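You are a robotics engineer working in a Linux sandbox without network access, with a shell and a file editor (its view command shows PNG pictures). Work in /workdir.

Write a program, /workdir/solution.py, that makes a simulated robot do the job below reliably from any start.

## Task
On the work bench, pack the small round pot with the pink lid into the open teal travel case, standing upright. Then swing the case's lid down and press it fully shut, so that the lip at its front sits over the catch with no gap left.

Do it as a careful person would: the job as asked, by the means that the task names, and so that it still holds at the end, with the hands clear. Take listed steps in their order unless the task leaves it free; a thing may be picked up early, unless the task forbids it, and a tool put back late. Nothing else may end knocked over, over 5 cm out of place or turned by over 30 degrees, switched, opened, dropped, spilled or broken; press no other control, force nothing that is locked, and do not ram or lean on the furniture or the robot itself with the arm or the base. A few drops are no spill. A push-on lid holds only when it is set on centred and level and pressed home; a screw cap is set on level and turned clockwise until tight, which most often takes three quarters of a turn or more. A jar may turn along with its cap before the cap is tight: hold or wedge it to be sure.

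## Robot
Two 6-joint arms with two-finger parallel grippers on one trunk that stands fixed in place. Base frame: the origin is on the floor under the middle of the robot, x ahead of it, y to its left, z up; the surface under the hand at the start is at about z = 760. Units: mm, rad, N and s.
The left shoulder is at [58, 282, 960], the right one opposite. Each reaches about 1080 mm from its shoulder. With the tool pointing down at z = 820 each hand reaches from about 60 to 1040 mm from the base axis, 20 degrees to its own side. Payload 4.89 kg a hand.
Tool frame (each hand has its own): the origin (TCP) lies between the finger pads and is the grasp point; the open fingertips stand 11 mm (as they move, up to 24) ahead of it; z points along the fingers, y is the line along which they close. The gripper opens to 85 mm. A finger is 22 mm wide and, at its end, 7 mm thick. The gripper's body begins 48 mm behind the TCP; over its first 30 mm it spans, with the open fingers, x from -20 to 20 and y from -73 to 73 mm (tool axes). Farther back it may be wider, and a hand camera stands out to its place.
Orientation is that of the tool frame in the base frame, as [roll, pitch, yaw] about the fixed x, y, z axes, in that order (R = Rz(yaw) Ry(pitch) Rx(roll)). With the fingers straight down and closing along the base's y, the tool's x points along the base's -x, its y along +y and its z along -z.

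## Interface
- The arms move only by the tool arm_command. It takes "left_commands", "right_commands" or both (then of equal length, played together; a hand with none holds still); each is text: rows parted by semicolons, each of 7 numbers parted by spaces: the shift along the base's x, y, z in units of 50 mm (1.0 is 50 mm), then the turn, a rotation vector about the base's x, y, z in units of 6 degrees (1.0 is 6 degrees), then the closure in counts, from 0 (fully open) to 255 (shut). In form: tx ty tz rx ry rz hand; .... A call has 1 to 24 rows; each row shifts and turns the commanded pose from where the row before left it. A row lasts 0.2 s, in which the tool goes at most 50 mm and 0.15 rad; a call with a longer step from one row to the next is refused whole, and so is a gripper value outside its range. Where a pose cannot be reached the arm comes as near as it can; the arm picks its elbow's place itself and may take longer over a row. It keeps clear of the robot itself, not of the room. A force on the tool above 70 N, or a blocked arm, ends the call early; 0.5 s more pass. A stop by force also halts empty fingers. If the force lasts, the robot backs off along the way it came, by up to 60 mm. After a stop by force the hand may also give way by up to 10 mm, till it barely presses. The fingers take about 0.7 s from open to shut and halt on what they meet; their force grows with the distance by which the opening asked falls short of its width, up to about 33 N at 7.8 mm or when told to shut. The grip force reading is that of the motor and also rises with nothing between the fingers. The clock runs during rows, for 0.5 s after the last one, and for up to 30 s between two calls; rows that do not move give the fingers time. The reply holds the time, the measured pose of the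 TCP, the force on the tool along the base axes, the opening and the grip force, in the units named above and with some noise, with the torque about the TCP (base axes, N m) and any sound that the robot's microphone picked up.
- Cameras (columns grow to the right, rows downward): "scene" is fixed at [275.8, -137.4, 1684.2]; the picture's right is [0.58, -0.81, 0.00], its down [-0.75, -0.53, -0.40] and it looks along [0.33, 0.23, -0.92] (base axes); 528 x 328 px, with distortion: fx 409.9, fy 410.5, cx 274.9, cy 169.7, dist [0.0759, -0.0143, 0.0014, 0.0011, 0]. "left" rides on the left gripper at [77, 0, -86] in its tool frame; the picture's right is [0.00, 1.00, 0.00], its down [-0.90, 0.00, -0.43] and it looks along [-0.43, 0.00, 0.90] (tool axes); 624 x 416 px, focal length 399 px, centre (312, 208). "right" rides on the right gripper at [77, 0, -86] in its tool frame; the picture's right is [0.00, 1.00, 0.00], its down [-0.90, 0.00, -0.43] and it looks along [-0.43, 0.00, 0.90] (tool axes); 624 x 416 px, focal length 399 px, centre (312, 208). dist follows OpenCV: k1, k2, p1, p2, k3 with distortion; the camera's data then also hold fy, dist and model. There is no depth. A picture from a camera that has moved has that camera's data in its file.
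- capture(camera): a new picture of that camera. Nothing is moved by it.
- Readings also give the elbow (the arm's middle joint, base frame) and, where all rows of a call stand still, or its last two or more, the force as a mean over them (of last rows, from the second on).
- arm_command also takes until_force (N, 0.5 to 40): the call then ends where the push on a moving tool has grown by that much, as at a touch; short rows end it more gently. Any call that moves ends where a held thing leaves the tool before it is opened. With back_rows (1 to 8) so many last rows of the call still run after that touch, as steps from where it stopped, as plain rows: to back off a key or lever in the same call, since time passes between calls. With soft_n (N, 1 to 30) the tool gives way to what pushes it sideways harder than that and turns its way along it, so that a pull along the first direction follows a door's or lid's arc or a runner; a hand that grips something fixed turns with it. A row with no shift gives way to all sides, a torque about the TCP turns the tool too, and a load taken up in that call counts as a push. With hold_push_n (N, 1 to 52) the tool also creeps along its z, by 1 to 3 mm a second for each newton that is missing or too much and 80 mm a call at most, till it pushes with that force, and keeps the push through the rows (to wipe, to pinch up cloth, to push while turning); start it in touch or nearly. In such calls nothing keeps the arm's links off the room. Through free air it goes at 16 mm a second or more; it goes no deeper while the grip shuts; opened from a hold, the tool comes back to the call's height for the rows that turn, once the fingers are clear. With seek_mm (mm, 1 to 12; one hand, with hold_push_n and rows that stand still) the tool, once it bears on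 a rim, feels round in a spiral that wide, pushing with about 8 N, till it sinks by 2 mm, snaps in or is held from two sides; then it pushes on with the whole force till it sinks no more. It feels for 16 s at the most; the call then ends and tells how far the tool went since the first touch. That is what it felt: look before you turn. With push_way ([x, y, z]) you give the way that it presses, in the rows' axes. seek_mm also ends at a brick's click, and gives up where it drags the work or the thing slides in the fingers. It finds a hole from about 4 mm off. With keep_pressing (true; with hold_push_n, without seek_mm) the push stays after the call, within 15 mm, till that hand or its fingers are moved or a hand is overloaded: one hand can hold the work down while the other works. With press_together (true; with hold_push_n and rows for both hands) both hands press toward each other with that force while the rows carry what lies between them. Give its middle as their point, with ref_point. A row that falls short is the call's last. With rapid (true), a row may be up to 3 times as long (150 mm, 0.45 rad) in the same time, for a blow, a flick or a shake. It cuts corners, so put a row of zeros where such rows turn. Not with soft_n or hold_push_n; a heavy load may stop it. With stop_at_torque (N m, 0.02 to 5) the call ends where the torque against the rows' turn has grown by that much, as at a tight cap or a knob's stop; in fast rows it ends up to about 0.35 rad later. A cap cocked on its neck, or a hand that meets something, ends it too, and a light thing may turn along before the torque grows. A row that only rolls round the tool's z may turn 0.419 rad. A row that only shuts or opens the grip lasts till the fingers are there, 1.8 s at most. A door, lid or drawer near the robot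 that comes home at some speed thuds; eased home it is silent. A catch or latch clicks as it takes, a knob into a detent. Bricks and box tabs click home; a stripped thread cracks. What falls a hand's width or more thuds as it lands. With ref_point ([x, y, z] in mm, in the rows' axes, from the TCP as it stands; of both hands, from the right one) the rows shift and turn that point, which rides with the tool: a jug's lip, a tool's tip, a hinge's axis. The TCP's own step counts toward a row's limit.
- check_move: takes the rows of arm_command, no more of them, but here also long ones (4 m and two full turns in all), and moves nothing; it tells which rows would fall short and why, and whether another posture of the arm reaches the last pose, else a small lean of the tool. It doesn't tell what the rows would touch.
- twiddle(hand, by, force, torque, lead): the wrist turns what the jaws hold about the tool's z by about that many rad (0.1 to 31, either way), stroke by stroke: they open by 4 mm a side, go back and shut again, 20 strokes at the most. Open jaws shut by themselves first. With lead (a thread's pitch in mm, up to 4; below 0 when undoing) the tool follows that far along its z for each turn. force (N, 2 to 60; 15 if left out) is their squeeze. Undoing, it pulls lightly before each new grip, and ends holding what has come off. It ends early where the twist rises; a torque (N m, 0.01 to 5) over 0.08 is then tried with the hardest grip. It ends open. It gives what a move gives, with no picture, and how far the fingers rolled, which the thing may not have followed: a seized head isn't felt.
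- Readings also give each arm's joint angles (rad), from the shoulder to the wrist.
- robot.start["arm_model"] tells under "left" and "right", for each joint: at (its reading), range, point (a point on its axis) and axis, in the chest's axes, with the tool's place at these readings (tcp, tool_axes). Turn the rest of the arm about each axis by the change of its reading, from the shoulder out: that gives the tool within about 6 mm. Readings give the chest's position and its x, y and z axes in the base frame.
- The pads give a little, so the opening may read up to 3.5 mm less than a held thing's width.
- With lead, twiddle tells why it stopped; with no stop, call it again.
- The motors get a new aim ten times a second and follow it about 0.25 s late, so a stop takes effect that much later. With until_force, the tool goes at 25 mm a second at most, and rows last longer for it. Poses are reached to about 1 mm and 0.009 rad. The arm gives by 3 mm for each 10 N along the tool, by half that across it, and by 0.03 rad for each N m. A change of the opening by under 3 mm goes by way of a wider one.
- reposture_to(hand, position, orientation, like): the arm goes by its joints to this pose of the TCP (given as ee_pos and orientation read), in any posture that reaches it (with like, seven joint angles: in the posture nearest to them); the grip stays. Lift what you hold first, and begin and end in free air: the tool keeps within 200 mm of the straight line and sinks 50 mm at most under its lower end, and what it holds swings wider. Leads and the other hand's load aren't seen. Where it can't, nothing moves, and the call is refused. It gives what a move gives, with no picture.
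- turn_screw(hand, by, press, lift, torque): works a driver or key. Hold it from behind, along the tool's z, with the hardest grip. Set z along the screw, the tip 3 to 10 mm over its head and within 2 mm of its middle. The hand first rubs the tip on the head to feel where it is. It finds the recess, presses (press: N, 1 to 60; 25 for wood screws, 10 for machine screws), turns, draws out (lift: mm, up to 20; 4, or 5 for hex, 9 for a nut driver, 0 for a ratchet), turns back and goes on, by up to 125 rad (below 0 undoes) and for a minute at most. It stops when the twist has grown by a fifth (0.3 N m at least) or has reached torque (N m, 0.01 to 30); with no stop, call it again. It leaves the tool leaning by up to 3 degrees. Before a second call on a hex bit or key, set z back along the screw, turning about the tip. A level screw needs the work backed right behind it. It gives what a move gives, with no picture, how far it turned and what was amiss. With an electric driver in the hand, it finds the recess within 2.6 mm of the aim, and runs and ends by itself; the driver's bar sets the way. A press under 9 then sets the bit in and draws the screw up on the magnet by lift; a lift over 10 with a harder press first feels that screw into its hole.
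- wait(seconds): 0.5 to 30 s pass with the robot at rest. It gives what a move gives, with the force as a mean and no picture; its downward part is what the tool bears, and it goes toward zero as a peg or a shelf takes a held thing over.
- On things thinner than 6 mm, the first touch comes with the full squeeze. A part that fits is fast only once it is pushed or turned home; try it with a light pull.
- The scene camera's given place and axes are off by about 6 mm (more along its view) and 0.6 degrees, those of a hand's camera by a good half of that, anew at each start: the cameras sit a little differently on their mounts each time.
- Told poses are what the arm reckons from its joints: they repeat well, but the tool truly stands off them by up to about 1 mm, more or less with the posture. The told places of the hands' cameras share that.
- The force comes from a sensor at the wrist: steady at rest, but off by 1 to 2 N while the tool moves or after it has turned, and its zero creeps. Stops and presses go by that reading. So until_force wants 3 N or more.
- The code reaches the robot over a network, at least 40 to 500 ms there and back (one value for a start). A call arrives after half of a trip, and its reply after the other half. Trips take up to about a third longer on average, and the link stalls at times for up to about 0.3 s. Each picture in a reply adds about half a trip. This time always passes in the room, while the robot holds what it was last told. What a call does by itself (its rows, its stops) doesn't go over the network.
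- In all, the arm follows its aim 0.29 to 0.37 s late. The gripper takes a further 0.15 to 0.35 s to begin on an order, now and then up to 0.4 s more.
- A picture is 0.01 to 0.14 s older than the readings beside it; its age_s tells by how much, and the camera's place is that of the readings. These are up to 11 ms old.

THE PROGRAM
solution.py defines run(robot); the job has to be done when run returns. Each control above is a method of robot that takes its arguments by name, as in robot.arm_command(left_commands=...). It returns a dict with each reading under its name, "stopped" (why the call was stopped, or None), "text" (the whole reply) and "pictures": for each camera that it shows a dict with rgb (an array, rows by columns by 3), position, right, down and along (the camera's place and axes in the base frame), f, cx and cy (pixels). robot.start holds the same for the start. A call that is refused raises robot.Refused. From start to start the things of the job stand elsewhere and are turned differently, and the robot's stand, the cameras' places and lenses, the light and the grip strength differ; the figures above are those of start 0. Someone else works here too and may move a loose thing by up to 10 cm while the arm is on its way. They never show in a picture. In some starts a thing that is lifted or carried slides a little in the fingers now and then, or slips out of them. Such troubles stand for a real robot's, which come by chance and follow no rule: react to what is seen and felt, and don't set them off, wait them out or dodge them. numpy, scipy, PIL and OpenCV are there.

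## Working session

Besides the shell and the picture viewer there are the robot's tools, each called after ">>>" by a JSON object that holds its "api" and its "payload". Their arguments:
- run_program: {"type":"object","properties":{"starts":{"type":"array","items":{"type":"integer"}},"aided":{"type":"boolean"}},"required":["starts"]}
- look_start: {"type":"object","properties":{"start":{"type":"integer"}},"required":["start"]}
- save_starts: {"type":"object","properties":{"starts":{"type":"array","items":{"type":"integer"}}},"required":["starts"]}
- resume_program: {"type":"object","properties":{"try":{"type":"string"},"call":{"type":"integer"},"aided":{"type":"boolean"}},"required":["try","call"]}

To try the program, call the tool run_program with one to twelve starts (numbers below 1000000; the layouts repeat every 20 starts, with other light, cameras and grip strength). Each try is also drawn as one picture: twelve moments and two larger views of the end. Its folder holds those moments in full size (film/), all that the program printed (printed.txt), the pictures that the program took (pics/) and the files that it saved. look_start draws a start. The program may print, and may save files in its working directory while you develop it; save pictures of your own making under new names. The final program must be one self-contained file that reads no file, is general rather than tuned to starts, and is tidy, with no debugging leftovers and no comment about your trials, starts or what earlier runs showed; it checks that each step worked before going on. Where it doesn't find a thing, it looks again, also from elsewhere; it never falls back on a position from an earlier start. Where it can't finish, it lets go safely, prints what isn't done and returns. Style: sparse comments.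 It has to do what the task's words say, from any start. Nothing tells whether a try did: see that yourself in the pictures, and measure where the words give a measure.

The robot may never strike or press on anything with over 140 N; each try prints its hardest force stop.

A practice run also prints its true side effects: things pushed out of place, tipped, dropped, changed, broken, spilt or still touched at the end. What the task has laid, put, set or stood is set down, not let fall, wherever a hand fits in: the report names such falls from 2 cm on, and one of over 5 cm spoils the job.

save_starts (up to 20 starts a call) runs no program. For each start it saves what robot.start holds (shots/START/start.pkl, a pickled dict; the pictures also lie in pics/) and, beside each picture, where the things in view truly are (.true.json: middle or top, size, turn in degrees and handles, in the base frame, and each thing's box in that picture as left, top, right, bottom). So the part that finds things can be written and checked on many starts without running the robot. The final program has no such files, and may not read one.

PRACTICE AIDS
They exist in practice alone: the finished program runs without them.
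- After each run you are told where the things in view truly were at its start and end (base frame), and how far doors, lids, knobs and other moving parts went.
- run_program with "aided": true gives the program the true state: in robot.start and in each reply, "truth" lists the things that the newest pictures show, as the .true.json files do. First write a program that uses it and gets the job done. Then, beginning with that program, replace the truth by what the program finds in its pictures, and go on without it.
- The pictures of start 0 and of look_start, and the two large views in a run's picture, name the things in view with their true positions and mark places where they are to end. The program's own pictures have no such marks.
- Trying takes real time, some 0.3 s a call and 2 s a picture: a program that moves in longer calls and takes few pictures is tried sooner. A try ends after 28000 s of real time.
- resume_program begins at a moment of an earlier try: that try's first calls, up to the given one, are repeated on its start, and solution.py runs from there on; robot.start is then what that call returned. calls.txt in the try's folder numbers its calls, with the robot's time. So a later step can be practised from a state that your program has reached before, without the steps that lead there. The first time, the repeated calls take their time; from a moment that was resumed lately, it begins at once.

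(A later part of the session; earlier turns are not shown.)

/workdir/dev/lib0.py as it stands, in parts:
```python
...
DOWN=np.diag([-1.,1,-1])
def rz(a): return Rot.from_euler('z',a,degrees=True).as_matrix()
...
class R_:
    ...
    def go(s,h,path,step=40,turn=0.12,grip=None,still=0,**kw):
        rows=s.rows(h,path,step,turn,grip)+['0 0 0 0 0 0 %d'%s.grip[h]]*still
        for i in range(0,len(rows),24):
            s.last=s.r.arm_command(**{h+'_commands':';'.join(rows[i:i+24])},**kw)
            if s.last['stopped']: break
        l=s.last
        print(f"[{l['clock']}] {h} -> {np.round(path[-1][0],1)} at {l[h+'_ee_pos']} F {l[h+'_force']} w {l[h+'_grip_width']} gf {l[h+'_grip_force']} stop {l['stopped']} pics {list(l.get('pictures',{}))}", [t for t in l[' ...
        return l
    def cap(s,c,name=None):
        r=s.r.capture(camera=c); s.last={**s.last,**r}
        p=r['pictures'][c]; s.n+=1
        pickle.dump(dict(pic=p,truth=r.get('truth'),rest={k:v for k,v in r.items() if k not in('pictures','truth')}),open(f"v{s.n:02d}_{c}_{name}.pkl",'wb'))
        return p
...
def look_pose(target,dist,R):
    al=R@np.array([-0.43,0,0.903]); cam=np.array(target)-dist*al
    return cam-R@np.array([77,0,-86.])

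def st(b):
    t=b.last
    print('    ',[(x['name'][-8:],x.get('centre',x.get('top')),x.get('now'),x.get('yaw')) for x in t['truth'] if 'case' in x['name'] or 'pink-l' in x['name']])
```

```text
     pot [ 540. -119.  781.] 0 case [ 540. -119.  764.] 0.0 lid -0.0

start 22: the program ran to its end; ended at 71 s after 42 calls; force stops 0; side effects: none; picture: runs/005_start22/film.png
truly, at the start (base frame, mm): pink-lidded travel pot middle [450.0, 150.0, 777.0], turned 180.0 degrees; case top [499.0, -50.0, 764.0], turned -170.0 degrees; travel case lid middle [514.0, -136.0, 872.0], turned to 108.0 degrees (shut 0.0, open 108.0); large white pump head middle [632.0, 210.0, 992.0], slid to -0.0 (shut 0.0, open 14.0); travel case snap lip middle [517.0, -150.0, 935.0], slid to -0.0 (shut 0.0, open 2.0); large white pump top middle [635.0, 205.0, 869.0], turned -146.0 degrees; white spray button middle [620.0, 350.0, 871.0], slid to -0.0 (shut 0.0, open 5.0); clear spray cover middle [620.0, 350.0, 867.0], turned 165.0 degrees; large white-topped pump bottle middle [635.0, 205.0, 858.0], turned -146.0 degrees; white spray top middle [620.0, 350.0, 813.0], turned 165.0 degrees; small orange pump middle [625.0, 435.0, 871.0], slid to -0.0 (shut 0.0, open 6.0); pink pot lid middle [450.0, 150.0, 791.0], turned 180.0 degrees; small white-topped spray bottle middle [620.0, 350.0, 805.0], turned 165.0 degrees; orange pump top middle [620.0, 435.0, 812.0], turned 4.0 degrees; small orange-topped lotion bottle middle [620.0, 435.0, 805.0], turned 4.0 degrees; blue cleaning cloth middle [642.0, -262.0, 763.0], its own corners [[538.0, -164.0, 763.0], [542.0, -361.0, 763.0], [741.0, -357.0, 763.0], [736.0, -160.0, 764.0]], 100% lying open
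truly, at the end (base frame, mm): pink-lidded travel pot middle [499.0, -50.0, 781.0], turned 99.0 degrees; case top [499.0, -50.0, 764.0], turned -170.0 degrees; travel case lid middle [499.0, -49.0, 810.0], turned to -0.0 degrees (shut 0.0, open 108.0); pink pot lid middle [499.0, -50.0, 795.0], turned 99.0 degrees; travel case middle [499.0, -50.0, 784.0], turned -170.0 degrees; large white pump head middle [632.0, 210.0, 992.0], slid to -0.0 (shut 0.0, open 14.0); large white pump top middle [635.0, 205.0, 869.0], turned -146.0 degrees; white spray button middle [620.0, 350.0, 871.0], slid to -0.0 (shut 0.0, open 5.0); clear spray cover middle [620.0, 350.0, 867.0], turned 165.0 degrees; small orange pump middle [625.0, 435.0, 871.0], slid to -0.0 (shut 0.0, open 6.0); white spray top middle [620.0, 350.0, 813.0], turned 165.0 degrees; large white-topped pump bottle middle [635.0, 205.0, 858.0], turned -146.0 degrees; orange pump top middle [620.0, 435.0, 812.0], turned 4.0 degrees; small white-topped spray bottle middle [620.0, 350.0, 805.0], turned 165.0 degrees; blue cleaning cloth middle [642.0, -262.0, 763.0], its own corners [[538.0, -164.0, 763.0], [542.0, -361.0, 763.0], [741.0, -357.0, 763.0], [736.0, -160.0, 764.0]], 100% lying open; pink spray top middle [620.0, 520.0, 813.0], turned -170.0 degrees
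truly, parts that move: travel case lid turns from 0 (shut) to 108 (open) degrees: 108 at the start, -0 to 108 on the way, -0 at the end; large white pump head slides from 0 (shut) to 14 (open) mm: -0 at the start, -0 to -0 on the way, -0 at the end; travel case snap lip slides from 0 (shut) to 2 (open) mm: -0 at the start, -0 to 0.4 on the way, 0 at the end; white spray button slides from 0 (shut) to 5 (open) mm: -0 at the start, -0 to -0 on the way, -0 at the end; small orange pump slides from 0 (shut) to 6 (open) mm: -0 at the start, -0 to -0 on the way, -0 at the end; pink spray button slides from 0 (shut) to 5 (open) mm: -0 at the start, -0 to -0 on the way, -0 at the end
 pot [499. -50. 781.] 1 case [499. -50. 764.] 10.0 lid 108.0
[29.2] left -> [499.3 -50.1 792.7] at [499.3, -50.3, 792.8] F [0.2, 0.3, -1.1] w 58.3 gf 0.1 stop None pics [] [] {}
[31.2] left -> [495.5 -30.3 960. ] at [495.5, -29.7, 960.2] F [0.2, -0.2, 0.1] w 58.3 gf 0.0 stop None pics [] [] {}
     pot [499. -50. 781.] 0 case [499. -50. 764.] 10.0 lid 108.0
[35.8] left -> [ 400  330 1120] at [399.0, 330.0, 1120.5] F [1.5, 2.8, -2.7] w 58.3 gf 0.0 stop None pics [] [] {}
[38.6] right -> [ 419.1  -94.5 1090. ] at [418.6, -94.3, 1090.2] F [0.7, -0.2, -0.3] w 85.1 gf 0.1 stop None pics [] [] {}
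     pot [499. -50. 781.] 0 case [499. -50. 764.] 10.0 lid 108.0
[42.1] right -> [ 472.7 -160.   992.2] at [473.3, -160.4, 992.6] F [0.3, 0.2, 0.0] w 37.6 gf 0.2 stop None pics [] [] {}
     pot [499. -50. 781.] 0 case [499. -50. 764.] 10.0 lid 108.0
[44.3] right -> [ 472.7 -160.   942.2] at [472.2, -160.0, 941.8] F [0.8, 0.2, 0.1] w 37.6 gf 0.0 stop None pics [] [] {}
     pot [499. -50. 781.] 0 case [499. -50. 764.] 10.0 lid 108.0
   arc 72 [459.9, -85.8, 941.5] 34.0 20.2 [0.5, 0.1, 0.0] None []
     pot [499. -50. 781.] 0 case [499. -50. 764.] 10.0 lid 74.4
   arc 53 [453.1, -51.9, 923.0] 25.2 25.9 [0.8, -0.1, 0.1] None []
     pot [499. -50. 781.] 0 case [499. -50. 764.] 10.0 lid 48.9
   arc 38 [450.2, -31.3, 900.9] 31.7 31.0 [0.7, -0.1, 0.2] None []
     pot [499. -50. 781.] 0 case [499. -50. 764.] 10.0 lid 1.7
   arc 23 [448.1, -19.1, 872.8] 40.3 40.2 [0.6, 0.2, 0.0] None []
     pot [499. -50. 781.] 0 case [499. -50. 764.] 10.0 lid 1.7
   arc 12 [448.2, -21.5, 847.7] 59.6 59.9 [0.3, 0.0, -0.2] None []
     pot [499. -50. 781.] 0 case [499. -50. 764.] 10.0 lid 1.7
   arc 6 [450.8, -31.9, 826.7] 84.8 85 [0.5, -0.1, 0.1] None []
     pot [499. -50. 781.] 0 case [499. -50. 764.] 10.0 lid 1.7
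[60.9] right -> [499. -50. 984.] at [498.4, -49.7, 983.9] F [0.5, 0.1, -0.3] w 84.8 gf 0.2 stop None pics [] [] {}
     pot [499. -50. 781.] 0 case [499. -50. 764.] 10.0 lid 1.7
[63.8] right -> [490.7  -2.7 859. ] at [490.8, -2.9, 859.2] F [0.7, 0.0, 0.0] w 0.0 gf 31.6 stop None pics [] [] {}
[67.8] right -> [490.7  -2.7 830. ] at [490.6, -2.7, 836.1] F [-2.4, -1.9, 12.1] w 0.0 gf 30.6 stop None pics [] ['heard: thud'] {'heard': 'thud'}
     pot [499. -50. 781.] 0 case [499. -50. 764.] 10.0 lid -0.0
[70.1] right -> [ 499.  -50. 1064.] at [499.3, -51.0, 1058.8] F [0.1, 0.0, -0.7] w 0.0 gf 30.9 stop None pics [] [] {}
     pot [499. -50. 781.] 0 case [499. -50. 764.] 10.0 lid -0.0

start 23: the program ran to its end; ended at 61 s after 42 calls; force stops 0; side effects: none; picture: runs/005_start23/film.png
truly, at the start (base frame, mm): pink-lidded travel pot middle [480.0, 160.0, 777.0], turned 180.0 degrees; case top [540.0, -10.0, 764.0], turned -180.0 degrees; travel case lid middle [540.0, -97.0, 872.0], turned to 108.0 degrees (shut 0.0, open 108.0); large white pump head middle [631.0, 260.0, 992.0], slid to -0.0 (shut 0.0, open 14.0); travel case snap lip middle [540.0, -111.0, 935.0], slid to -0.0 (shut 0.0, open 2.0); large white pump top middle [635.0, 255.0, 869.0], turned -146.0 degrees; white spray button middle [620.0, 400.0, 871.0], slid to -0.0 (shut 0.0, open 5.0); clear spray cover middle [620.0, 400.0, 867.0], turned 165.0 degrees; large white-topped pump bottle middle [635.0, 255.0, 858.0], turned -146.0 degrees; white spray top middle [620.0, 400.0, 813.0], turned 165.0 degrees; small orange pump middle [625.0, 485.0, 871.0], slid to -0.0 (shut 0.0, open 6.0); small white-topped spray bottle middle [620.0, 400.0, 805.0], turned 165.0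 degrees; pink pot lid middle [480.0, 160.0, 791.0], turned 180.0 degrees; orange pump top middle [620.0, 485.0, 812.0], turned 4.0 degrees; small orange-topped lotion bottle middle [620.0, 485.0, 805.0], turned 4.0 degrees; pink spray button middle [620.0, 570.0, 871.0], slid to -0.0 (shut 0.0, open 5.0)
truly, at the end (base frame, mm): pink-lidded travel pot middle [540.0, -12.0, 781.0], turned 90.0 degrees; case top [540.0, -12.0, 764.0], turned -179.0 degrees; travel case lid middle [540.0, -10.0, 810.0], turned to -0.0 degrees (shut 0.0, open 108.0); pink pot lid middle [540.0, -12.0, 795.0], turned 90.0 degrees; large white pump head middle [631.0, 260.0, 992.0], slid to -0.0 (shut 0.0, open 14.0); travel case middle [540.0, -11.0, 784.0], turned -179.0 degrees; large white pump top middle [635.0, 255.0, 869.0], turned -146.0 degrees; white spray button middle [620.0, 400.0, 871.0], slid to -0.0 (shut 0.0, open 5.0); clear spray cover middle [620.0, 400.0, 867.0], turned 165.0 degrees; large white-topped pump bottle middle [635.0, 255.0, 858.0], turned -146.0 degrees; white spray top middle [620.0, 400.0, 813.0], turned 165.0 degrees; blue cleaning cloth middle [643.0, -212.0, 763.0], its own corners [[538.0, -114.0, 763.0], [542.0, -311.0, 763.0], [741.0, -307.0, 763.0], [736.0, -110.0, 764.0]], 100% lying open; small white-topped spray bottle middle [620.0, 400.0, 805.0], turned 165.0 degrees
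truly, parts that move: travel case lid turns from 0 (shut) to 108 (open) degrees: 108 at the start, -0 to 108 on the way, -0 at the end; large white pump head slides from 0 (shut) to 14 (open) mm: -0 at the start, -0 to -0 on the way, -0 at the end; travel case snap lip slides from 0 (shut) to 2 (open) mm: -0 at the start, -0 to 0.7 on the way, 0.7 at the end; white spray button slides from 0 (shut) to 5 (open) mm: -0 at the start, -0 to -0 on the way, -0 at the end; small orange pump slides from 0 (shut) to 6 (open) mm: -0 at the start, -0 to -0 on the way, -0 at the end; pink spray button slides from 0 (shut) to 5 (open) mm: -0 at the start, -0 to -0 on the way, -0 at the end
s [] [] {}
     pot [540. -10. 781.] 0 case [540. -10. 764.] 0.0 lid 108.0
[23.9] left -> [540.  -10.  792.3] at [539.9, -10.0, 792.4] F [0.3, 0.1, 0.2] w 58.4 gf 0.1 stop None pics [] [] {}
[25.6] left -> [540.  10. 960.] at [539.8, 9.7, 959.9] F [0.4, 0.1, -0.8] w 58.4 gf 0.0 stop None pics [] [] {}
     pot [540. -10. 781.] 0 case [540. -10. 764.] 0.0 lid 108.0
[30.2] left -> [ 400  330 1120] at [399.8, 330.9, 1119.3] F [1.3, -0.3, -6.1] w 58.4 gf 0.0 stop None pics [] [] {}
[32.9] right -> [ 453.6  -40.  1090. ] at [453.3, -39.7, 1090.0] F [0.3, -0.6, 0.2] w 85.2 gf 0.1 stop None pics [] [] {}
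     pot [540. -10. 781.] 0 case [540. -10. 764.] 0.0 lid 108.0
[35.5] right -> [ 495.  -113.7  992.2] at [496.0, -113.9, 992.9] F [0.1, 0.1, -0.1] w 37.6 gf 0.1 stop None pics [] [] {}
     pot [540. -10. 781.] 0 case [540. -10. 764.] 0.0 lid 108.0
[37.2] right -> [ 495.  -113.7  942.2] at [494.4, -113.7, 942.1] F [0.2, -0.1, 0.4] w 37.6 gf 0.0 stop None pics [] [] {}
     pot [540. -10. 781.] 0 case [540. -10. 764.] 0.0 lid 108.0
   arc 72 [495.2, -39.3, 941.2] 20.4 20.2 [0.3, -1.4, -0.7] None []
     pot [540. -10. 781.] 0 case [540. -10. 764.] 0.0 lid 74.9
   arc 53 [495.2, -3.2, 923.6] 25.6 25.9 [0.6, -0.7, 0.0] None []
     pot [540. -11. 781.] 0 case [540. -11. 764.] 0.0 lid 47.7
   arc 38 [495.0, 17.0, 900.4] 33.6 31.0 [-0.4, -0.3, -0.5] None []
     pot [540. -12. 781.] 0 case [540. -12. 764.] 1.0 lid 1.2
   arc 23 [494.9, 29.5, 872.5] 39.6 40.2 [0.6, -0.8, 1.1] None []
     pot [540. -12. 781.] 0 case [540. -12. 764.] 1.0 lid 1.2
   arc 12 [495.1, 27.0, 847.7] 60.4 59.9 [-0.2, -0.5, 0.3] None []
     pot [540. -12. 781.] 0 case [540. -12. 764.] 1.0 lid 1.2
   arc 6 [494.4, 16.1, 827.1] 85.2 85 [0.1, 0.0, -1.0] None []
     pot [540. -12. 781.] 0 case [540. -12. 764.] 1.0 lid 0.8
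[52.5] right -> [540. -12. 984.] at [540.2, -12.6, 983.7] F [0.1, -0.3, -0.9] w 85.2 gf 0.0 stop None pics [] [] {}
     pot [540. -12. 781.] 0 case [540. -12. 764.] 1.0 lid 0.8
[54.3] right -> [539.2  36.  859. ] at [539.2, 37.1, 858.8] F [0.3, -0.4, 0.1] w 0.0 gf 28.7 stop None pics [] [] {}
[58.0] right -> [539.2  36.  830. ] at [539.6, 35.3, 836.3] F [-2.6, 0.8, 12.6] w 0.0 gf 28.2 stop None pics [] ['heard: thud'] {'heard': 'thud'}
     pot [540. -12. 781.] 0 case [540. -12. 764.] 1.0 lid -0.0
[60.1] right -> [ 540.  -12. 1064.] at [539.4, -12.4, 1058.2] F [0.1, -0.4, -1.6] w 0.0 gf 28.9 stop None pics [] [] {}
     pot [540. -12. 781.] 0 case [540. -12. 764.] 1.0 lid -0.0

start 24: the program ran to its end; ended at 59 s after 42 calls; force stops 0; side effects: none; picture: runs/005_start24/film.png
truly, at the start (base frame, mm): pink-lidded travel pot middle [409.0, 100.0, 777.0], turned 180.0 degrees; case top [469.0, -70.0, 764.0], turned 180.0 degrees; travel case lid middle [469.0, -157.0, 872.0], turned to 108.0 degrees (shut 0.0, open 108.0); large white pump head middle [632.0, 160.0, 992.0], slid to -0.0 (shut 0.0, open 14.0); large white pump top middle [635.0, 155.0, 869.0], turned -146.0 degrees; travel case snap lip middle [469.0, -172.0, 935.0], slid to -0.0 (shut 0.0, open 2.0); large white-topped pump bottle middle [635.0, 155.0, 858.0], turned -146.0 degrees; white spray button middle [620.0, 300.0, 871.0], slid to -0.0 (shut 0.0, open 5.0); clear spray cover middle [620.0, 300.0, 867.0], turned 165.0 degrees; white spray top middle [620.0, 300.0, 813.0], turned 165.0 degrees; small orange pump middle [625.0, 385.0, 871.0], slid to -0.0 (shut 0.0, open 6.0); small white-topped spray bottle middle [620.0, 300.0, 805.0], turned 165.0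 degrees; pink pot lid middle [409.0, 100.0, 791.0], turned 180.0 degrees; orange pump top middle [620.0, 385.0, 812.0], turned 4.0 degrees; small orange-topped lotion bottle middle [620.0, 385.0, 805.0], turned 4.0 degrees; pink spray top middle [620.0, 470.0, 813.0], turned -170.0 degrees
truly, at the end (base frame, mm): pink-lidded travel pot middle [470.0, -69.0, 781.0], turned 90.0 degrees; case top [469.0, -70.0, 764.0], turned -180.0 degrees; travel case lid middle [469.0, -69.0, 810.0], turned to -0.0 degrees (shut 0.0, open 108.0); pink pot lid middle [470.0, -69.0, 795.0], turned 90.0 degrees; travel case middle [469.0, -70.0, 784.0], turned -180.0 degrees; large white pump head middle [632.0, 160.0, 992.0], slid to -0.0 (shut 0.0, open 14.0); large white pump top middle [635.0, 155.0, 869.0], turned -146.0 degrees; white spray button middle [620.0, 300.0, 871.0], slid to -0.0 (shut 0.0, open 5.0); clear spray cover middle [620.0, 300.0, 867.0], turned 165.0 degrees; small orange pump middle [625.0, 385.0, 871.0], slid to -0.0 (shut 0.0, open 6.0); white spray top middle [620.0, 300.0, 813.0], turned 165.0 degrees; large white-topped pump bottle middle [635.0, 155.0, 858.0], turned -146.0 degrees; orange pump top middle [620.0, 385.0, 812.0], turned 4.0 degrees; pink spray button middle [620.0, 470.0, 871.0], slid to -0.0 (shut 0.0, open 5.0); clear spray cover middle [620.0, 470.0, 867.0], turned -170.0 degrees; pink spray top middle [620.0, 470.0, 813.0], turned -170.0 degrees
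truly, parts that move: travel case lid turns from 0 (shut) to 108 (open) degrees: 108 at the start, -0 to 108 on the way, -0 at the end; large white pump head slides from 0 (shut) to 14 (open) mm: -0 at the start, -0 to -0 on the way, -0 at the end; travel case snap lip slides from 0 (shut) to 2 (open) mm: -0 at the start, -0 to 0.4 on the way, 0.4 at the end; white spray button slides from 0 (shut) to 5 (open) mm: -0 at the start, -0 to -0 on the way, -0 at the end; small orange pump slides from 0 (shut) to 6 (open) mm: -0 at the start, -0 to -0 on the way, -0 at the end; pink spray button slides from 0 (shut) to 5 (open) mm: -0 at the start, -0 to -0 on the way, -0 at the end
gf 0.0 stop None pics [] [] {}
[25.4] left -> [469. -50. 960.] at [468.3, -49.4, 960.2] F [0.3, -0.3, 0.1] w 58.7 gf 0.1 stop None pics [] [] {}
     pot [470. -69. 781.] 0 case [469. -70. 764.] 0.0 lid 108.0
[30.1] left -> [ 400  330 1120] at [399.7, 330.6, 1119.5] F [-0.3, -5.1, -3.0] w 58.7 gf 0.0 stop None pics [] [] {}
[32.6] right -> [ 382.6 -100.  1090. ] at [382.1, -100.0, 1090.1] F [0.2, -0.1, -0.1] w 85.1 gf 0.1 stop None pics [] [] {}
     pot [470. -69. 781.] 0 case [469. -70. 764.] 0.0 lid 108.0
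[35.1] right -> [ 424.  -173.7  992.2] at [424.0, -173.0, 992.3] F [0.0, -0.1, -0.2] w 38.0 gf 0.1 stop None pics [] [] {}
     pot [470. -69. 781.] 0 case [469. -70. 764.] 0.0 lid 108.0
[36.7] right -> [ 424.  -173.7  942.2] at [424.4, -174.3, 941.8] F [-0.2, -0.2, 0.2] w 38.0 gf 0.0 stop None pics [] [] {}
     pot [470. -69. 781.] 0 case [469. -70. 764.] 0.0 lid 108.0
   arc 72 [423.7, -98.4, 941.9] 19.6 20.2 [0.0, -0.1, 0.4] None []
     pot [470. -69. 781.] 0 case [469. -70. 764.] 0.0 lid 74.5
   arc 53 [424.3, -64.5, 922.9] 26.0 25.9 [0.1, 0.2, 0.2] None []
     pot [470. -69. 781.] 0 case [469. -70. 764.] 0.0 lid 49.3
   arc 38 [424.4, -42.5, 900.8] 30.8 31.0 [-0.1, -0.4, -0.4] None []
     pot [470. -69. 781.] 0 case [469. -70. 764.] 0.0 lid 1.7
   arc 23 [423.3, -31.0, 872.4] 40.1 40.2 [0.3, -0.4, 0.4] None []
     pot [470. -69. 781.] 0 case [469. -70. 764.] 0.0 lid 1.7
   arc 12 [424.5, -32.8, 847.9] 60.4 59.9 [0.1, 0.2, 0.7] None []
     pot [470. -69. 781.] 0 case [469. -70. 764.] 0.0 lid 1.7
   arc 6 [423.5, -43.9, 827.4] 84.4 85 [-0.5, -0.3, 0.5] None []
     pot [470. -69. 781.] 0 case [469. -70. 764.] 0.0 lid 1.7
[50.8] right -> [469. -70. 984.] at [469.2, -70.0, 984.1] F [0.3, 0.0, -0.4] w 84.4 gf 0.1 stop None pics [] [] {}
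     pot [470. -69. 781.] 0 case [469. -70. 764.] 0.0 lid 1.7
[53.1] right -> [469. -22. 859.] at [468.8, -22.3, 858.1] F [0.0, -0.3, 0.1] w 0.0 gf 16.4 stop None pics [] [] {}
[57.0] right -> [469. -22. 830.] at [469.1, -21.8, 836.0] F [0.8, 0.2, 1.2] w 0.0 gf 11.2 stop stopped in row 15 (right hand): the force on the tool changed by as much as was asked; the commanded pose now lies on the row's line, as far along as the tool got pics [] ['heard: thud'] {'heard': 'thud'}
     pot [470. -69. 781.] 0 case [469. -70. 764.] 0.0 lid -0.0
[59.1] right -> [ 469.  -70. 1064.] at [468.7, -69.9, 1063.2] F [0.1, -0.1, -0.5] w 0.0 gf 16.7 stop None pics [] [] {}
     pot [470. -69. 781.] 0 case [469. -70. 764.] 0.0 lid -0.0

start 25: the program ran to its end; ended at 59 s after 42 calls; force stops 0; side effects: none; picture: runs/005_start25/film.png
truly, at the start (base frame, mm): pink-lidded travel pot middle [480.0, 183.0, 777.0], turned 180.0 degrees; case top [544.0, -38.0, 764.0], turned -170.0 degrees; travel case lid middle [560.0, -124.0, 872.0], turned to 108.0 degrees (shut 0.0, open 108.0); large white pump head middle [632.0, 210.0, 992.0], slid to -0.0 (shut 0.0, open 14.0); large white pump top middle [635.0, 205.0, 869.0], turned -146.0 degrees; white spray button middle [620.0, 350.0, 871.0], slid to -0.0 (shut 0.0, open 5.0); clear spray cover middle [620.0, 350.0, 867.0], turned 165.0 degrees; travel case snap lip middle [562.0, -138.0, 935.0], slid to -0.0 (shut 0.0, open 2.0); large white-topped pump bottle middle [635.0, 205.0, 858.0], turned -146.0 degrees; white spray top middle [620.0, 350.0, 813.0], turned 165.0 degrees; small orange pump middle [625.0, 435.0, 871.0], slid to -0.0 (shut 0.0, open 6.0); orange pump top middle [620.0, 435.0,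 812.0], turned 4.0 degrees; small white-topped spray bottle middle [620.0, 350.0, 805.0], turned 165.0 degrees; pink pot lid middle [480.0, 183.0, 791.0], turned 180.0 degrees; pink spray button middle [620.0, 520.0, 871.0], slid to -0.0 (shut 0.0, open 5.0); clear spray cover middle [620.0, 520.0, 867.0], turned -170.0 degrees
truly, at the end (base frame, mm): pink-lidded travel pot middle [545.0, -38.0, 781.0], turned 100.0 degrees; case top [544.0, -39.0, 764.0], turned -169.0 degrees; travel case lid middle [544.0, -38.0, 810.0], turned to -0.0 degrees (shut 0.0, open 108.0); pink pot lid middle [545.0, -38.0, 795.0], turned 100.0 degrees; large white pump head middle [632.0, 210.0, 992.0], slid to -0.0 (shut 0.0, open 14.0); travel case middle [544.0, -39.0, 784.0], turned -169.0 degrees; large white pump top middle [635.0, 205.0, 869.0], turned -146.0 degrees; white spray button middle [620.0, 350.0, 871.0], slid to -0.0 (shut 0.0, open 5.0); clear spray cover middle [620.0, 350.0, 867.0], turned 165.0 degrees; large white-topped pump bottle middle [635.0, 205.0, 858.0], turned -146.0 degrees; small orange pump middle [625.0, 435.0, 871.0], slid to -0.0 (shut 0.0, open 6.0); white spray top middle [620.0, 350.0, 813.0], turned 165.0 degrees; orange pump top middle [620.0, 435.0, 812.0], turned 4.0 degrees; pink spray button middle [620.0, 520.0, 871.0], slid to -0.0 (shut 0.0, open 5.0); blue cleaning cloth middle [642.0, -262.0, 763.0], its own corners [[538.0, -164.0, 763.0], [542.0, -361.0, 763.0], [741.0, -357.0, 763.0], [736.0, -160.0, 764.0]], 100% lying open; small white-topped spray bottle middle [620.0, 350.0, 805.0], turned 165.0 degrees
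truly, parts that move: travel case lid turns from 0 (shut) to 108 (open) degrees: 108 at the start, -0 to 108 on the way, -0 at the end; large white pump head slides from 0 (shut) to 14 (open) mm: -0 at the start, -0 to -0 on the way, -0 at the end; white spray button slides from 0 (shut) to 5 (open) mm: -0 at the start, -0 to -0 on the way, -0 at the end; travel case snap lip slides from 0 (shut) to 2 (open) mm: -0 at the start, -0 to 0.7 on the way, 0.7 at the end; small orange pump slides from 0 (shut) to 6 (open) mm: -0 at the start, -0 to -0 on the way, -0 at the end; pink spray button slides from 0 (shut) to 5 (open) mm: -0 at the start, -0 to -0 on the way, -0 at the end
got pics [] [] {}
     pot [545. -36. 781.] 0 case [544. -38. 764.] 10.0 lid 108.0
[23.3] left -> [544.5 -37.7 791.5] at [544.5, -37.6, 791.5] F [-0.2, 0.0, 0.1] w 58.5 gf 0.0 stop None pics [] [] {}
[25.1] left -> [540.5 -18.3 960. ] at [540.1, -18.5, 960.1] F [0.3, -0.2, -0.7] w 58.5 gf 0.1 stop None pics [] [] {}
     pot [545. -36. 781.] 0 case [544. -38. 764.] 10.0 lid 108.0
[29.1] left -> [ 400  330 1120] at [400.2, 329.5, 1120.3] F [-0.6, 2.2, -0.6] w 58.5 gf 0.0 stop None pics [] [] {}
[31.9] right -> [ 464.1  -82.5 1090. ] at [464.1, -82.0, 1090.1] F [-1.2, 0.1, 0.4] w 85.1 gf 0.1 stop None pics [] [] {}
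     pot [545. -36. 781.] 0 case [544. -38. 764.] 10.0 lid 108.0
[34.4] right -> [ 517.7 -148.   992.2] at [518.0, -147.7, 992.0] F [-0.8, 0.6, -0.1] w 37.2 gf 0.0 stop None pics [] [] {}
     pot [545. -36. 781.] 0 case [544. -38. 764.] 10.0 lid 108.0
[36.0] right -> [ 517.7 -148.   942.2] at [517.2, -148.1, 942.9] F [-0.5, 0.3, 0.9] w 37.2 gf 0.0 stop None pics [] [] {}
     pot [545. -36. 781.] 0 case [544. -38. 764.] 10.0 lid 108.0
   arc 72 [504.6, -74.3, 941.3] 20.7 20.2 [-0.4, 0.2, 0.4] None []
     pot [545. -36. 781.] 0 case [544. -38. 764.] 10.0 lid 74.6
   arc 53 [499.0, -39.8, 922.5] 26.3 25.9 [-1.3, 0.3, 0.4] None []
     pot [545. -38. 781.] 0 case [544. -39. 764.] 11.0 lid 47.3
   arc 38 [495.4, -19.6, 901.2] 30.5 31.0 [-1.5, 0.2, -0.2] None []
     pot [545. -38. 781.] 0 case [544. -40. 764.] 11.0 lid 0.9
   arc 23 [492.2, -6.4, 872.6] 40.3 40.2 [-0.7, 0.1, 0.2] None []
     pot [545. -38. 781.] 0 case [544. -40. 764.] 11.0 lid 0.9
   arc 12 [493.8, -9.9, 848.1] 59.6 59.9 [-0.6, 0.3, 0.5] None []
     pot [545. -38. 781.] 0 case [544. -40. 764.] 11.0 lid 0.9
   arc 6 [494.7, -19.4, 826.3] 84.8 85 [-1.0, 0.3, -0.1] None []
     pot [545. -38. 781.] 0 case [544. -40. 764.] 11.0 lid 0.9
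[50.2] right -> [544. -40. 984.] at [544.4, -40.1, 984.6] F [-1.1, 0.2, -0.2] w 84.8 gf 0.1 stop None pics [] [] {}
     pot [545. -38. 781.] 0 case [544. -40. 764.] 11.0 lid 0.9
[52.6] right -> [534.8   7.1 859. ] at [534.6, 6.6, 857.9] F [-1.1, 0.1, 0.8] w 0.0 gf 26.7 stop None pics [] [] {}
[56.1] right -> [534.8   7.1 830. ] at [534.8, 6.9, 836.3] F [-2.5, -1.8, 12.8] w 0.0 gf 30.3 stop None pics [] [] {}
     pot [545. -38. 781.] 0 case [544. -39. 764.] 11.0 lid -0.0
[58.3] right -> [ 544.  -39. 1064.] at [543.2, -39.5, 1058.2] F [0.0, 0.3, -0.7] w 0.0 gf 26.4 stop None pics [] [] {}
     pot [545. -38. 781.] 0 case [544. -39. 764.] 11.0 lid -0.0

start 26: the program ran to its end; ended at 58 s after 42 calls; force stops 0; side effects: none; picture: runs/005_start26/film.png
truly, at the start (base frame, mm): case top [342.0, -93.0, 764.0], turned 172.0 degrees; travel case lid middle [331.0, -179.0, 872.0], turned to 108.0 degrees (shut 0.0, open 108.0); large white pump head middle [632.0, 160.0, 992.0], slid to -0.0 (shut 0.0, open 14.0); large white pump top middle [635.0, 155.0, 869.0], turned -146.0 degrees; large white-topped pump bottle middle [635.0, 155.0, 858.0], turned -146.0 degrees; white spray button middle [620.0, 300.0, 871.0], slid to -0.0 (shut 0.0, open 5.0); clear spray cover middle [620.0, 300.0, 867.0], turned 165.0 degrees; white spray top middle [620.0, 300.0, 813.0], turned 165.0 degrees; small orange pump middle [625.0, 385.0, 871.0], slid to -0.0 (shut 0.0, open 6.0); small white-topped spray bottle middle [620.0, 300.0, 805.0], turned 165.0 degrees; orange pump top middle [620.0, 385.0, 812.0], turned 4.0 degrees; green screw cap middle [890.0, 160.0, 930.0], turned -90.0 degrees; small orange-topped lotion bottle middle [620.0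, 385.0, 805.0], turned 4.0 degrees; blue cleaning cloth middle [642.0, -312.0, 763.0], its own corners [[538.0, -214.0, 763.0], [542.0, -411.0, 763.0], [741.0, -407.0, 763.0], [736.0, -210.0, 764.0]], 100% lying open; pink pot lid middle [295.0, 100.0, 791.0], turned 180.0 degrees; small funnel middle [760.0, 280.0, 783.0], turned 180.0 degrees
truly, at the end (base frame, mm): pink-lidded travel pot middle [342.0, -94.0, 781.0], turned 82.0 degrees; case top [342.0, -94.0, 764.0], turned 173.0 degrees; travel case lid middle [342.0, -93.0, 810.0], turned to -0.0 degrees (shut 0.0, open 108.0); pink pot lid middle [342.0, -94.0, 795.0], turned 82.0 degrees; travel case middle [342.0, -94.0, 784.0], turned 173.0 degrees; large white pump head middle [632.0, 160.0, 992.0], slid to -0.0 (shut 0.0, open 14.0); small orange pump middle [625.0, 385.0, 871.0], slid to -0.0 (shut 0.0, open 6.0); large white pump top middle [635.0, 155.0, 869.0], turned -146.0 degrees; orange pump top middle [620.0, 385.0, 812.0], turned 4.0 degrees; pink spray top middle [620.0, 470.0, 813.0], turned -170.0 degrees; small white-topped spray bottle middle [620.0, 300.0, 805.0], turned 165.0 degrees; small orange-topped lotion bottle middle [620.0, 385.0, 805.0], turned 4.0 degrees; white pot lid middle [565.0, 470.0, 791.0], turned 180.0 degrees; large white-topped pump bottle middle [635.0, 155.0, 858.0], turned -146.0 degrees; small pink-topped spray bottle middle [620.0, 470.0, 805.0], turned -170.0 degrees
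truly, parts that move: travel case lid turns from 0 (shut) to 108 (open) degrees: 108 at the start, -0 to 108 on the way, -0 at the end; large white pump head slides from 0 (shut) to 14 (open) mm: -0 at the start, -0 to -0 on the way, -0 at the end; white spray button slides from 0 (shut) to 5 (open) mm: -0 at the start, -0 to -0 on the way, -0 at the end; small orange pump slides from 0 (shut) to 6 (open) mm: -0 at the start, -0 to -0 on the way, -0 at the end; travel case snap lip slides from 0 (shut) to 2 (open) mm: -0 at the start, -0 to 0.7 on the way, 0.7 at the end
 -93. 781.] 0 case [342. -93. 764.] -8.0 lid 108.0
[23.3] left -> [341.8 -93.1 792.5] at [341.8, -93.1, 792.5] F [-0.3, 0.3, -0.3] w 58.3 gf 0.1 stop None pics [] [] {}
[25.0] left -> [344.8 -73.2 960. ] at [344.4, -72.9, 959.9] F [-0.1, 0.3, -1.6] w 58.3 gf 0.1 stop None pics [] [] {}
     pot [342. -93. 781.] 0 case [342. -93. 764.] -8.0 lid 108.0
[29.6] left -> [ 400  330 1120] at [400.0, 330.9, 1119.7] F [1.4, -2.9, -4.7] w 58.3 gf 0.0 stop None pics [] [] {}
[32.4] right -> [ 252.3 -110.7 1090. ] at [251.6, -110.9, 1090.8] F [0.3, -0.4, 0.3] w 85.2 gf 0.1 stop None pics [] [] {}
     pot [342. -93. 781.] 0 case [342. -93. 764.] -8.0 lid 108.0
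[34.7] right -> [ 283.  -189.5  992.2] at [283.9, -188.9, 992.3] F [0.4, 0.4, 0.1] w 37.7 gf 0.0 stop None pics [] [] {}
     pot [342. -93. 781.] 0 case [342. -93. 764.] -8.0 lid 108.0
[36.3] right -> [ 283.  -189.5  942.2] at [283.5, -189.7, 942.7] F [0.6, -0.3, 0.5] w 37.7 gf 0.0 stop None pics [] [] {}
     pot [342. -93. 781.] 0 case [342. -93. 764.] -8.0 lid 108.0
   arc 72 [293.2, -115.0, 941.3] 19.9 20.2 [0.4, -0.3, 0.3] None []
     pot [342. -93. 781.] 0 case [342. -93. 764.] -8.0 lid 74.4
   arc 53 [298.2, -80.5, 923.0] 25.9 25.9 [0.6, -0.2, 0.3] None []
     pot [342. -93. 781.] 0 case [342. -93. 764.] -8.0 lid 48.6
   arc 38 [301.3, -60.1, 900.2] 31.2 31.0 [0.3, -0.3, 0.3] None []
     pot [342. -94. 781.] 0 case [342. -94. 764.] -7.0 lid 1.3
   arc 23 [302.3, -47.7, 873.8] 40.3 40.2 [0.4, -0.1, 0.4] None []
     pot [342. -94. 781.] 0 case [342. -94. 764.] -7.0 lid 1.3
   arc 12 [303.3, -49.6, 847.2] 60.0 59.9 [0.3, 0.5, 0.5] None []
     pot [342. -94. 781.] 0 case [342. -94. 764.] -7.0 lid 1.3
   arc 6 [300.8, -61.1, 826.0] 84.7 85 [0.6, 0.0, 0.3] None []
     pot [342. -94. 781.] 0 case [342. -94. 764.] -7.0 lid 1.3
[50.8] right -> [342. -94. 984.] at [341.2, -94.3, 984.1] F [0.2, -0.1, -0.3] w 84.7 gf 0.0 stop None pics [] [] {}
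     pot [342. -94. 781.] 0 case [342. -94. 764.] -7.0 lid 1.3
[52.3] right -> [347.8 -46.4 859. ] at [347.9, -46.1, 858.9] F [0.5, 0.1, 0.5] w 0.0 gf 28.5 stop None pics [] [] {}
[56.0] right -> [347.8 -46.4 830. ] at [348.9, -45.6, 836.1] F [-2.7, -2.5, 13.1] w 0.0 gf 29.4 stop None pics [] ['heard: thud'] {'heard': 'thud'}
     pot [342. -94. 781.] 0 case [342. -94. 764.] -7.0 lid -0.0
[58.1] right -> [ 342.  -94. 1064.] at [341.3, -93.8, 1059.1] F [-0.1, -0.1, -0.9] w 0.0 gf 28.3 stop None pics [] [] {}
     pot [342. -94. 781.] 0 case [342. -94. 764.] -7.0 lid -0.0

start 27: the program ran to its end; ended at 62 s after 42 calls; force stops 0; side effects: none; picture: runs/005_start27/film.png
truly, at the start (base frame, mm): pink-lidded travel pot middle [480.0, 190.0, 777.0], turned 180.0 degrees; case top [540.0, 20.0, 764.0], turned -180.0 degrees; travel case lid middle [540.0, -67.0, 872.0], turned to 108.0 degrees (shut 0.0, open 108.0); travel case snap lip middle [540.0, -81.0, 935.0], slid to -0.0 (shut 0.0, open 2.0); large white pump head middle [631.0, 210.0, 992.0], slid to -0.0 (shut 0.0, open 14.0); large white pump top middle [635.0, 205.0, 869.0], turned -146.0 degrees; white spray button middle [620.0, 350.0, 871.0], slid to -0.0 (shut 0.0, open 5.0); clear spray cover middle [620.0, 350.0, 867.0], turned 165.0 degrees; small orange pump middle [625.0, 435.0, 871.0], slid to -0.0 (shut 0.0, open 6.0); white spray top middle [620.0, 350.0, 813.0], turned 165.0 degrees; orange pump top middle [620.0, 435.0, 812.0], turned 4.0 degrees; large white-topped pump bottle middle [635.0, 205.0, 858.0], turned -146.0 degrees; pink spray button middle [620.0, 520.0, 871.0], slid to -0.0 (shut 0.0, open 5.0); clear spray cover middle [620.0, 520.0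, 867.0], turned -170.0 degrees; small white-topped spray bottle middle [620.0, 350.0, 805.0], turned 165.0 degrees; pink spray top middle [620.0, 520.0, 813.0], turned -170.0 degrees
truly, at the end (base frame, mm): pink-lidded travel pot middle [540.0, 19.0, 781.0], turned 90.0 degrees; case top [540.0, 19.0, 764.0], turned -180.0 degrees; travel case lid middle [540.0, 21.0, 810.0], turned to -0.0 degrees (shut 0.0, open 108.0); large white pump head middle [631.0, 210.0, 992.0], slid to -0.0 (shut 0.0, open 14.0); large white pump top middle [635.0, 205.0, 869.0], turned -146.0 degrees; pink pot lid middle [540.0, 19.0, 795.0], turned 90.0 degrees; travel case middle [540.0, 20.0, 784.0], turned -180.0 degrees; large white-topped pump bottle middle [635.0, 205.0, 858.0], turned -146.0 degrees; white spray button middle [620.0, 350.0, 871.0], slid to -0.0 (shut 0.0, open 5.0); clear spray cover middle [620.0, 350.0, 867.0], turned 165.0 degrees; small orange pump middle [625.0, 435.0, 871.0], slid to -0.0 (shut 0.0, open 6.0); white spray top middle [620.0, 350.0, 813.0], turned 165.0 degrees; orange pump top middle [620.0, 435.0, 812.0], turned 4.0 degrees; small white-topped spray bottle middle [620.0, 350.0, 805.0], turned 165.0 degrees; small orange-topped lotion bottle middle [620.0, 435.0, 805.0], turned 4.0 degrees; blue cleaning cloth middle [643.0, -262.0, 763.0], its own corners [[538.0, -164.0, 763.0], [542.0, -361.0, 763.0], [741.0, -357.0, 763.0], [736.0, -160.0, 764.0]], 100% lying open
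truly, parts that move: travel case lid turns from 0 (shut) to 108 (open) degrees: 108 at the start, -0 to 108 on the way, -0 at the end; travel case snap lip slides from 0 (shut) to 2 (open) mm: -0 at the start, -0 to 0.7 on the way, 0.7 at the end; large white pump head slides from 0 (shut) to 14 (open) mm: -0 at the start, -0 to -0 on the way, -0 at the end; white spray button slides from 0 (shut) to 5 (open) mm: -0 at the start, -0 to -0 on the way, -0 at the end; small orange pump slides from 0 (shut) to 6 (open) mm: -0 at the start, -0 to -0 on the way, -0 at the end; pink spray button slides from 0 (shut) to 5 (open) mm: -0 at the start, -0 to -0 on the way, -0 at the end
es on the row's line, as far along as the tool got pics [] [] {}
     pot [541.  20. 781.] 0 case [540.  20. 764.] 0.0 lid 108.0
[24.9] left -> [540.2  20.  792.6] at [540.3, 20.0, 792.6] F [0.1, 0.2, 0.0] w 58.8 gf 0.0 stop None pics [] [] {}
[26.7] left -> [540.  40. 960.] at [539.3, 40.6, 959.9] F [-0.5, 0.1, -0.7] w 58.8 gf 0.0 stop None pics [] [] {}
     pot [540.  20. 781.] 0 case [540.  20. 764.] 0.0 lid 108.0
[31.2] left -> [ 400  330 1120] at [399.4, 330.0, 1118.9] F [0.1, 0.5, -1.5] w 58.8 gf 0.0 stop None pics [] [] {}
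[34.3] right -> [ 453.6  -10.  1090. ] at [453.1, -10.2, 1089.8] F [0.1, -0.2, 0.1] w 85.3 gf 0.1 stop None pics [] [] {}
     pot [540.  20. 781.] 0 case [540.  20. 764.] 0.0 lid 108.0
[36.9] right -> [495.  -83.7 992.2] at [495.7, -83.9, 992.6] F [-0.2, 0.3, 0.1] w 38.1 gf 0.0 stop None pics [] [] {}
     pot [540.  20. 781.] 0 case [540.  20. 764.] 0.0 lid 108.0
[38.6] right -> [495.  -83.7 942.2] at [495.1, -83.8, 941.9] F [0.8, 0.1, 0.3] w 37.7 gf 0.0 stop None pics [] [] {}
     pot [540.  20. 781.] 0 case [540.  20. 764.] 0.0 lid 108.0
   arc 72 [494.6, -9.0, 941.8] 20.4 20.2 [0.1, -0.7, 0.6] None []
     pot [540.  20. 781.] 0 case [540.  20. 764.] 0.0 lid 75.2
   arc 53 [495.0, 26.3, 922.3] 25.5 25.9 [0.5, 0.0, 0.1] None []
     pot [540.  19. 781.] 0 case [540.  19. 764.] 0.0 lid 0.8
   arc 38 [495.1, 47.1, 901.4] 31.3 31.0 [0.3, -0.1, -0.1] None []
     pot [540.  19. 781.] 0 case [540.  19. 764.] 0.0 lid 0.8
   arc 23 [495.0, 59.4, 872.8] 40.5 40.2 [0.5, 0.2, 0.4] None []
     pot [540.  19. 781.] 0 case [540.  19. 764.] 0.0 lid 0.8
   arc 12 [494.7, 57.0, 847.5] 60.5 59.9 [0.1, 0.1, 0.2] None []
     pot [540.  19. 781.] 0 case [540.  19. 764.] 0.0 lid 0.8
   arc 6 [495.3, 46.0, 826.4] 85.3 85 [0.6, -0.6, 0.4] None []
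     pot [540.  19. 781.] 0 case [540.  19. 764.] 0.0 lid 0.8
[54.4] right -> [540.  19. 984.] at [540.4, 18.7, 984.6] F [0.6, 0.2, -0.1] w 85.3 gf 0.0 stop None pics [] [] {}
     pot [540.  19. 781.] 0 case [540.  19. 764.] 0.0 lid 0.8
[56.1] right -> [540.  67. 859.] at [539.6, 67.4, 858.6] F [0.5, 0.4, 0.0] w 0.0 gf 15.3 stop None pics [] [] {}
[59.8] right -> [540.  67. 830.] at [539.7, 67.5, 835.3] F [-2.1, -2.1, 11.4] w 0.0 gf 9.9 stop None pics [] [] {}
     pot [540.  19. 781.] 0 case [540.  19. 764.] 0.0 lid -0.0
[62.0] right -> [ 540.   19. 1064.] at [539.5, 18.5, 1059.2] F [-0.2, -0.2, -0.7] w 0.0 gf 15.3 stop None pics [] [] {}
     pot [540.  19. 781.] 0 case [540.  19. 764.] 0.0 lid -0.0
```

```bash
cd /workdir; python3 - <<'E'
import pickle,glob
for s in range(20,28):
    out=[]
    for f in sorted(glob.glob(f'runs/005_start{s}/v*.pkl'))[-4:]:
        d=pickle.load(open(f,'rb'))
        T={t['name']:t for t in d['truth']}
        l=T.get('travel case snap lip')
        out.append((f.split('/')[-1][4:-4],T.get('travel case lid',{}).get('now'),l and (l['now'],l['centre'])))
    print(s,out[1:])
E
for s in 20 21 22 23 24 25 26 27; do echo $s; grep "pot \[" runs/005_start$s/printed.txt | head -11 | awk '{$1="";print}' | cut -c1-62 | uniq | tr '\n' ';'; echo; done
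```

```text
20 [('right_down', 1.4, None), ('right_end', -0.0, None), ('scene_end', -0.0, None)]
21 [('right_down', 0.8, None), ('right_end', -0.0, None), ('scene_end', -0.0, None)]
22 [('right_down', 1.7, (0.4, [487.0, 15.0, 808.0])), ('right_end', -0.0, (0.0, [487.0, 15.0, 804.0])), ('scene_end', -0.0, None)]
23 [('right_down', 0.8, None), ('right_end', -0.0, None), ('scene_end', -0.0, None)]
24 [('right_down', 1.7, None), ('right_end', -0.0, None), ('scene_end', -0.0, None)]
25 [('right_down', 0.9, None), ('right_end', -0.0, None), ('scene_end', -0.0, None)]
26 [('right_down', 1.3, None), ('right_end', -0.0, None), ('scene_end', -0.0, None)]
27 [('right_down', 0.8, None), ('right_end', -0.0, None), ('scene_end', -0.0, None)]
20
 [531. 150. 777.] 0 case [591. -20. 764.] 0.0 lid 108.0; [531. 150. 842.] 0 case [591. -20. 764.] 0.0 lid 108.0; [591. -20. 841.] 1 case [591. -20. 764.] 0.0 lid 108.0; [591. -20. 795.] 1 case [591. -20. 764.] 0.0 lid 108.0; [591. -20. 781.] 0 case [591. -20. 764.] 0.0 lid 108.0;
21
 [480. 51. 777.] 0 case [ 540. -119. 764.] 0.0 lid 108.0; [480. 51. 842.] 0 case [ 540. -119. 764.] 0.0 lid 108.0; [ 540. -119. 842.] 0 case [ 540. -119. 764.] 0.0 lid 108.0; [ 540. -119. 795.] 0 case [ 540. -119. 764.] 0.0 lid 108.0; [ 540. -119. 781.] 0 case [ 540. -119. 764.] 0.0 lid 108.0;
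22
 [450. 150. 777.] 0 case [499. -50. 764.] 10.0 lid 108.0; [450. 150. 842.] 1 case [499. -50. 764.] 10.0 lid 108.0; [499. -50. 840.] 1 case [499. -50. 764.] 10.0 lid 108.0; [498. -49. 794.] 1 case [499. -50. 764.] 10.0 lid 108.0; [499. -50. 781.] 1 case [499. -50. 764.] 10.0 lid 108.0; [499. -50. 781.] 0 case [499. -50. 764.] 10.0 lid 108.0;
23
 [480. 160. 777.] 0 case [540. -10. 764.] 0.0 lid 108.0; [480. 159. 777.] 0 case [540. -10. 764.] 0.0 lid 108.0; [480. 159. 842.] 0 case [540. -10. 764.] 0.0 lid 108.0; [541. -10. 842.] 1 case [540. -10. 764.] 0.0 lid 108.0; [540. -10. 795.] 0 case [540. -10. 764.] 0.0 lid 108.0; [540. -10. 781.] 0 case [540. -10. 764.] 0.0 lid 108.0;
24
 [409. 100. 777.] 0 case [469. -70. 764.] 0.0 lid 108.0; [409. 100. 842.] 0 case [469. -70. 764.] 0.0 lid 108.0; [470. -70. 842.] 0 case [469. -70. 764.] 0.0 lid 108.0; [470. -69. 795.] 0 case [469. -70. 764.] 0.0 lid 108.0; [470. -69. 781.] 0 case [469. -70. 764.] 0.0 lid 108.0;
25
 [480. 183. 777.] 0 case [544. -38. 764.] 10.0 lid 108.0; [480. 183. 842.] 0 case [544. -38. 764.] 10.0 lid 108.0; [544. -37. 842.] 0 case [544. -38. 764.] 10.0 lid 108.0; [545. -36. 796.] 0 case [544. -38. 764.] 10.0 lid 108.0; [545. -36. 781.] 0 case [544. -38. 764.] 10.0 lid 108.0;
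26
 [295. 100. 777.] 0 case [342. -93. 764.] -8.0 lid 108.0; [295. 100. 842.] 0 case [342. -93. 764.] -8.0 lid 108.0; [342. -93. 842.] 0 case [342. -93. 764.] -8.0 lid 108.0; [342. -93. 795.] 0 case [342. -93. 764.] -8.0 lid 108.0; [342. -93. 781.] 0 case [342. -93. 764.] -8.0 lid 108.0;
27
 [480. 190. 777.] 0 case [540. 20. 764.] 0.0 lid 108.0; [480. 190. 842.] 0 case [540. 20. 764.] 0.0 lid 108.0; [540. 21. 842.] 1 case [540. 20. 764.] 0.0 lid 108.0; [541. 20. 794.] 0 case [540. 20. 764.] 0.0 lid 108.0; [541. 20. 781.] 0 case [540. 20. 764.] 0.0 lid 108.0; [540. 20. 781.] 0 case [540. 20. 764.] 0.0 lid 108.0;
```

```bash
cd /workdir; cp solution.py dev/aided1.py; cat dev/lib0.py > solution.py; cat >> solution.py <<'E'
def run(robot):
    b=R_(robot); b.last=robot.wait(seconds=0.5); b.grip={'left':80,'right':0}
    c=np.array([591,-20,764.])
    R=rz(90)@DOWN
    b.go('right',[(look_pose(c+[0,65,40],200,DOWN),DOWN)]); b.cap('right','top'); st(b)
    R=rz(-45)@DOWN
    b.go('right',[(look_pose(c+[0,65,40],220,R),R)]); b.cap('right','obl'); st(b)
    R=rz(-90)@DOWN
    b.go('right',[(c+[0,55,110],R)]); b.cap('right','front'); st(b)
    b.go('right',[(c+[0,75,85],R)]); b.cap('right','front2'); st(b)
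E
```

```text
(no output)
```

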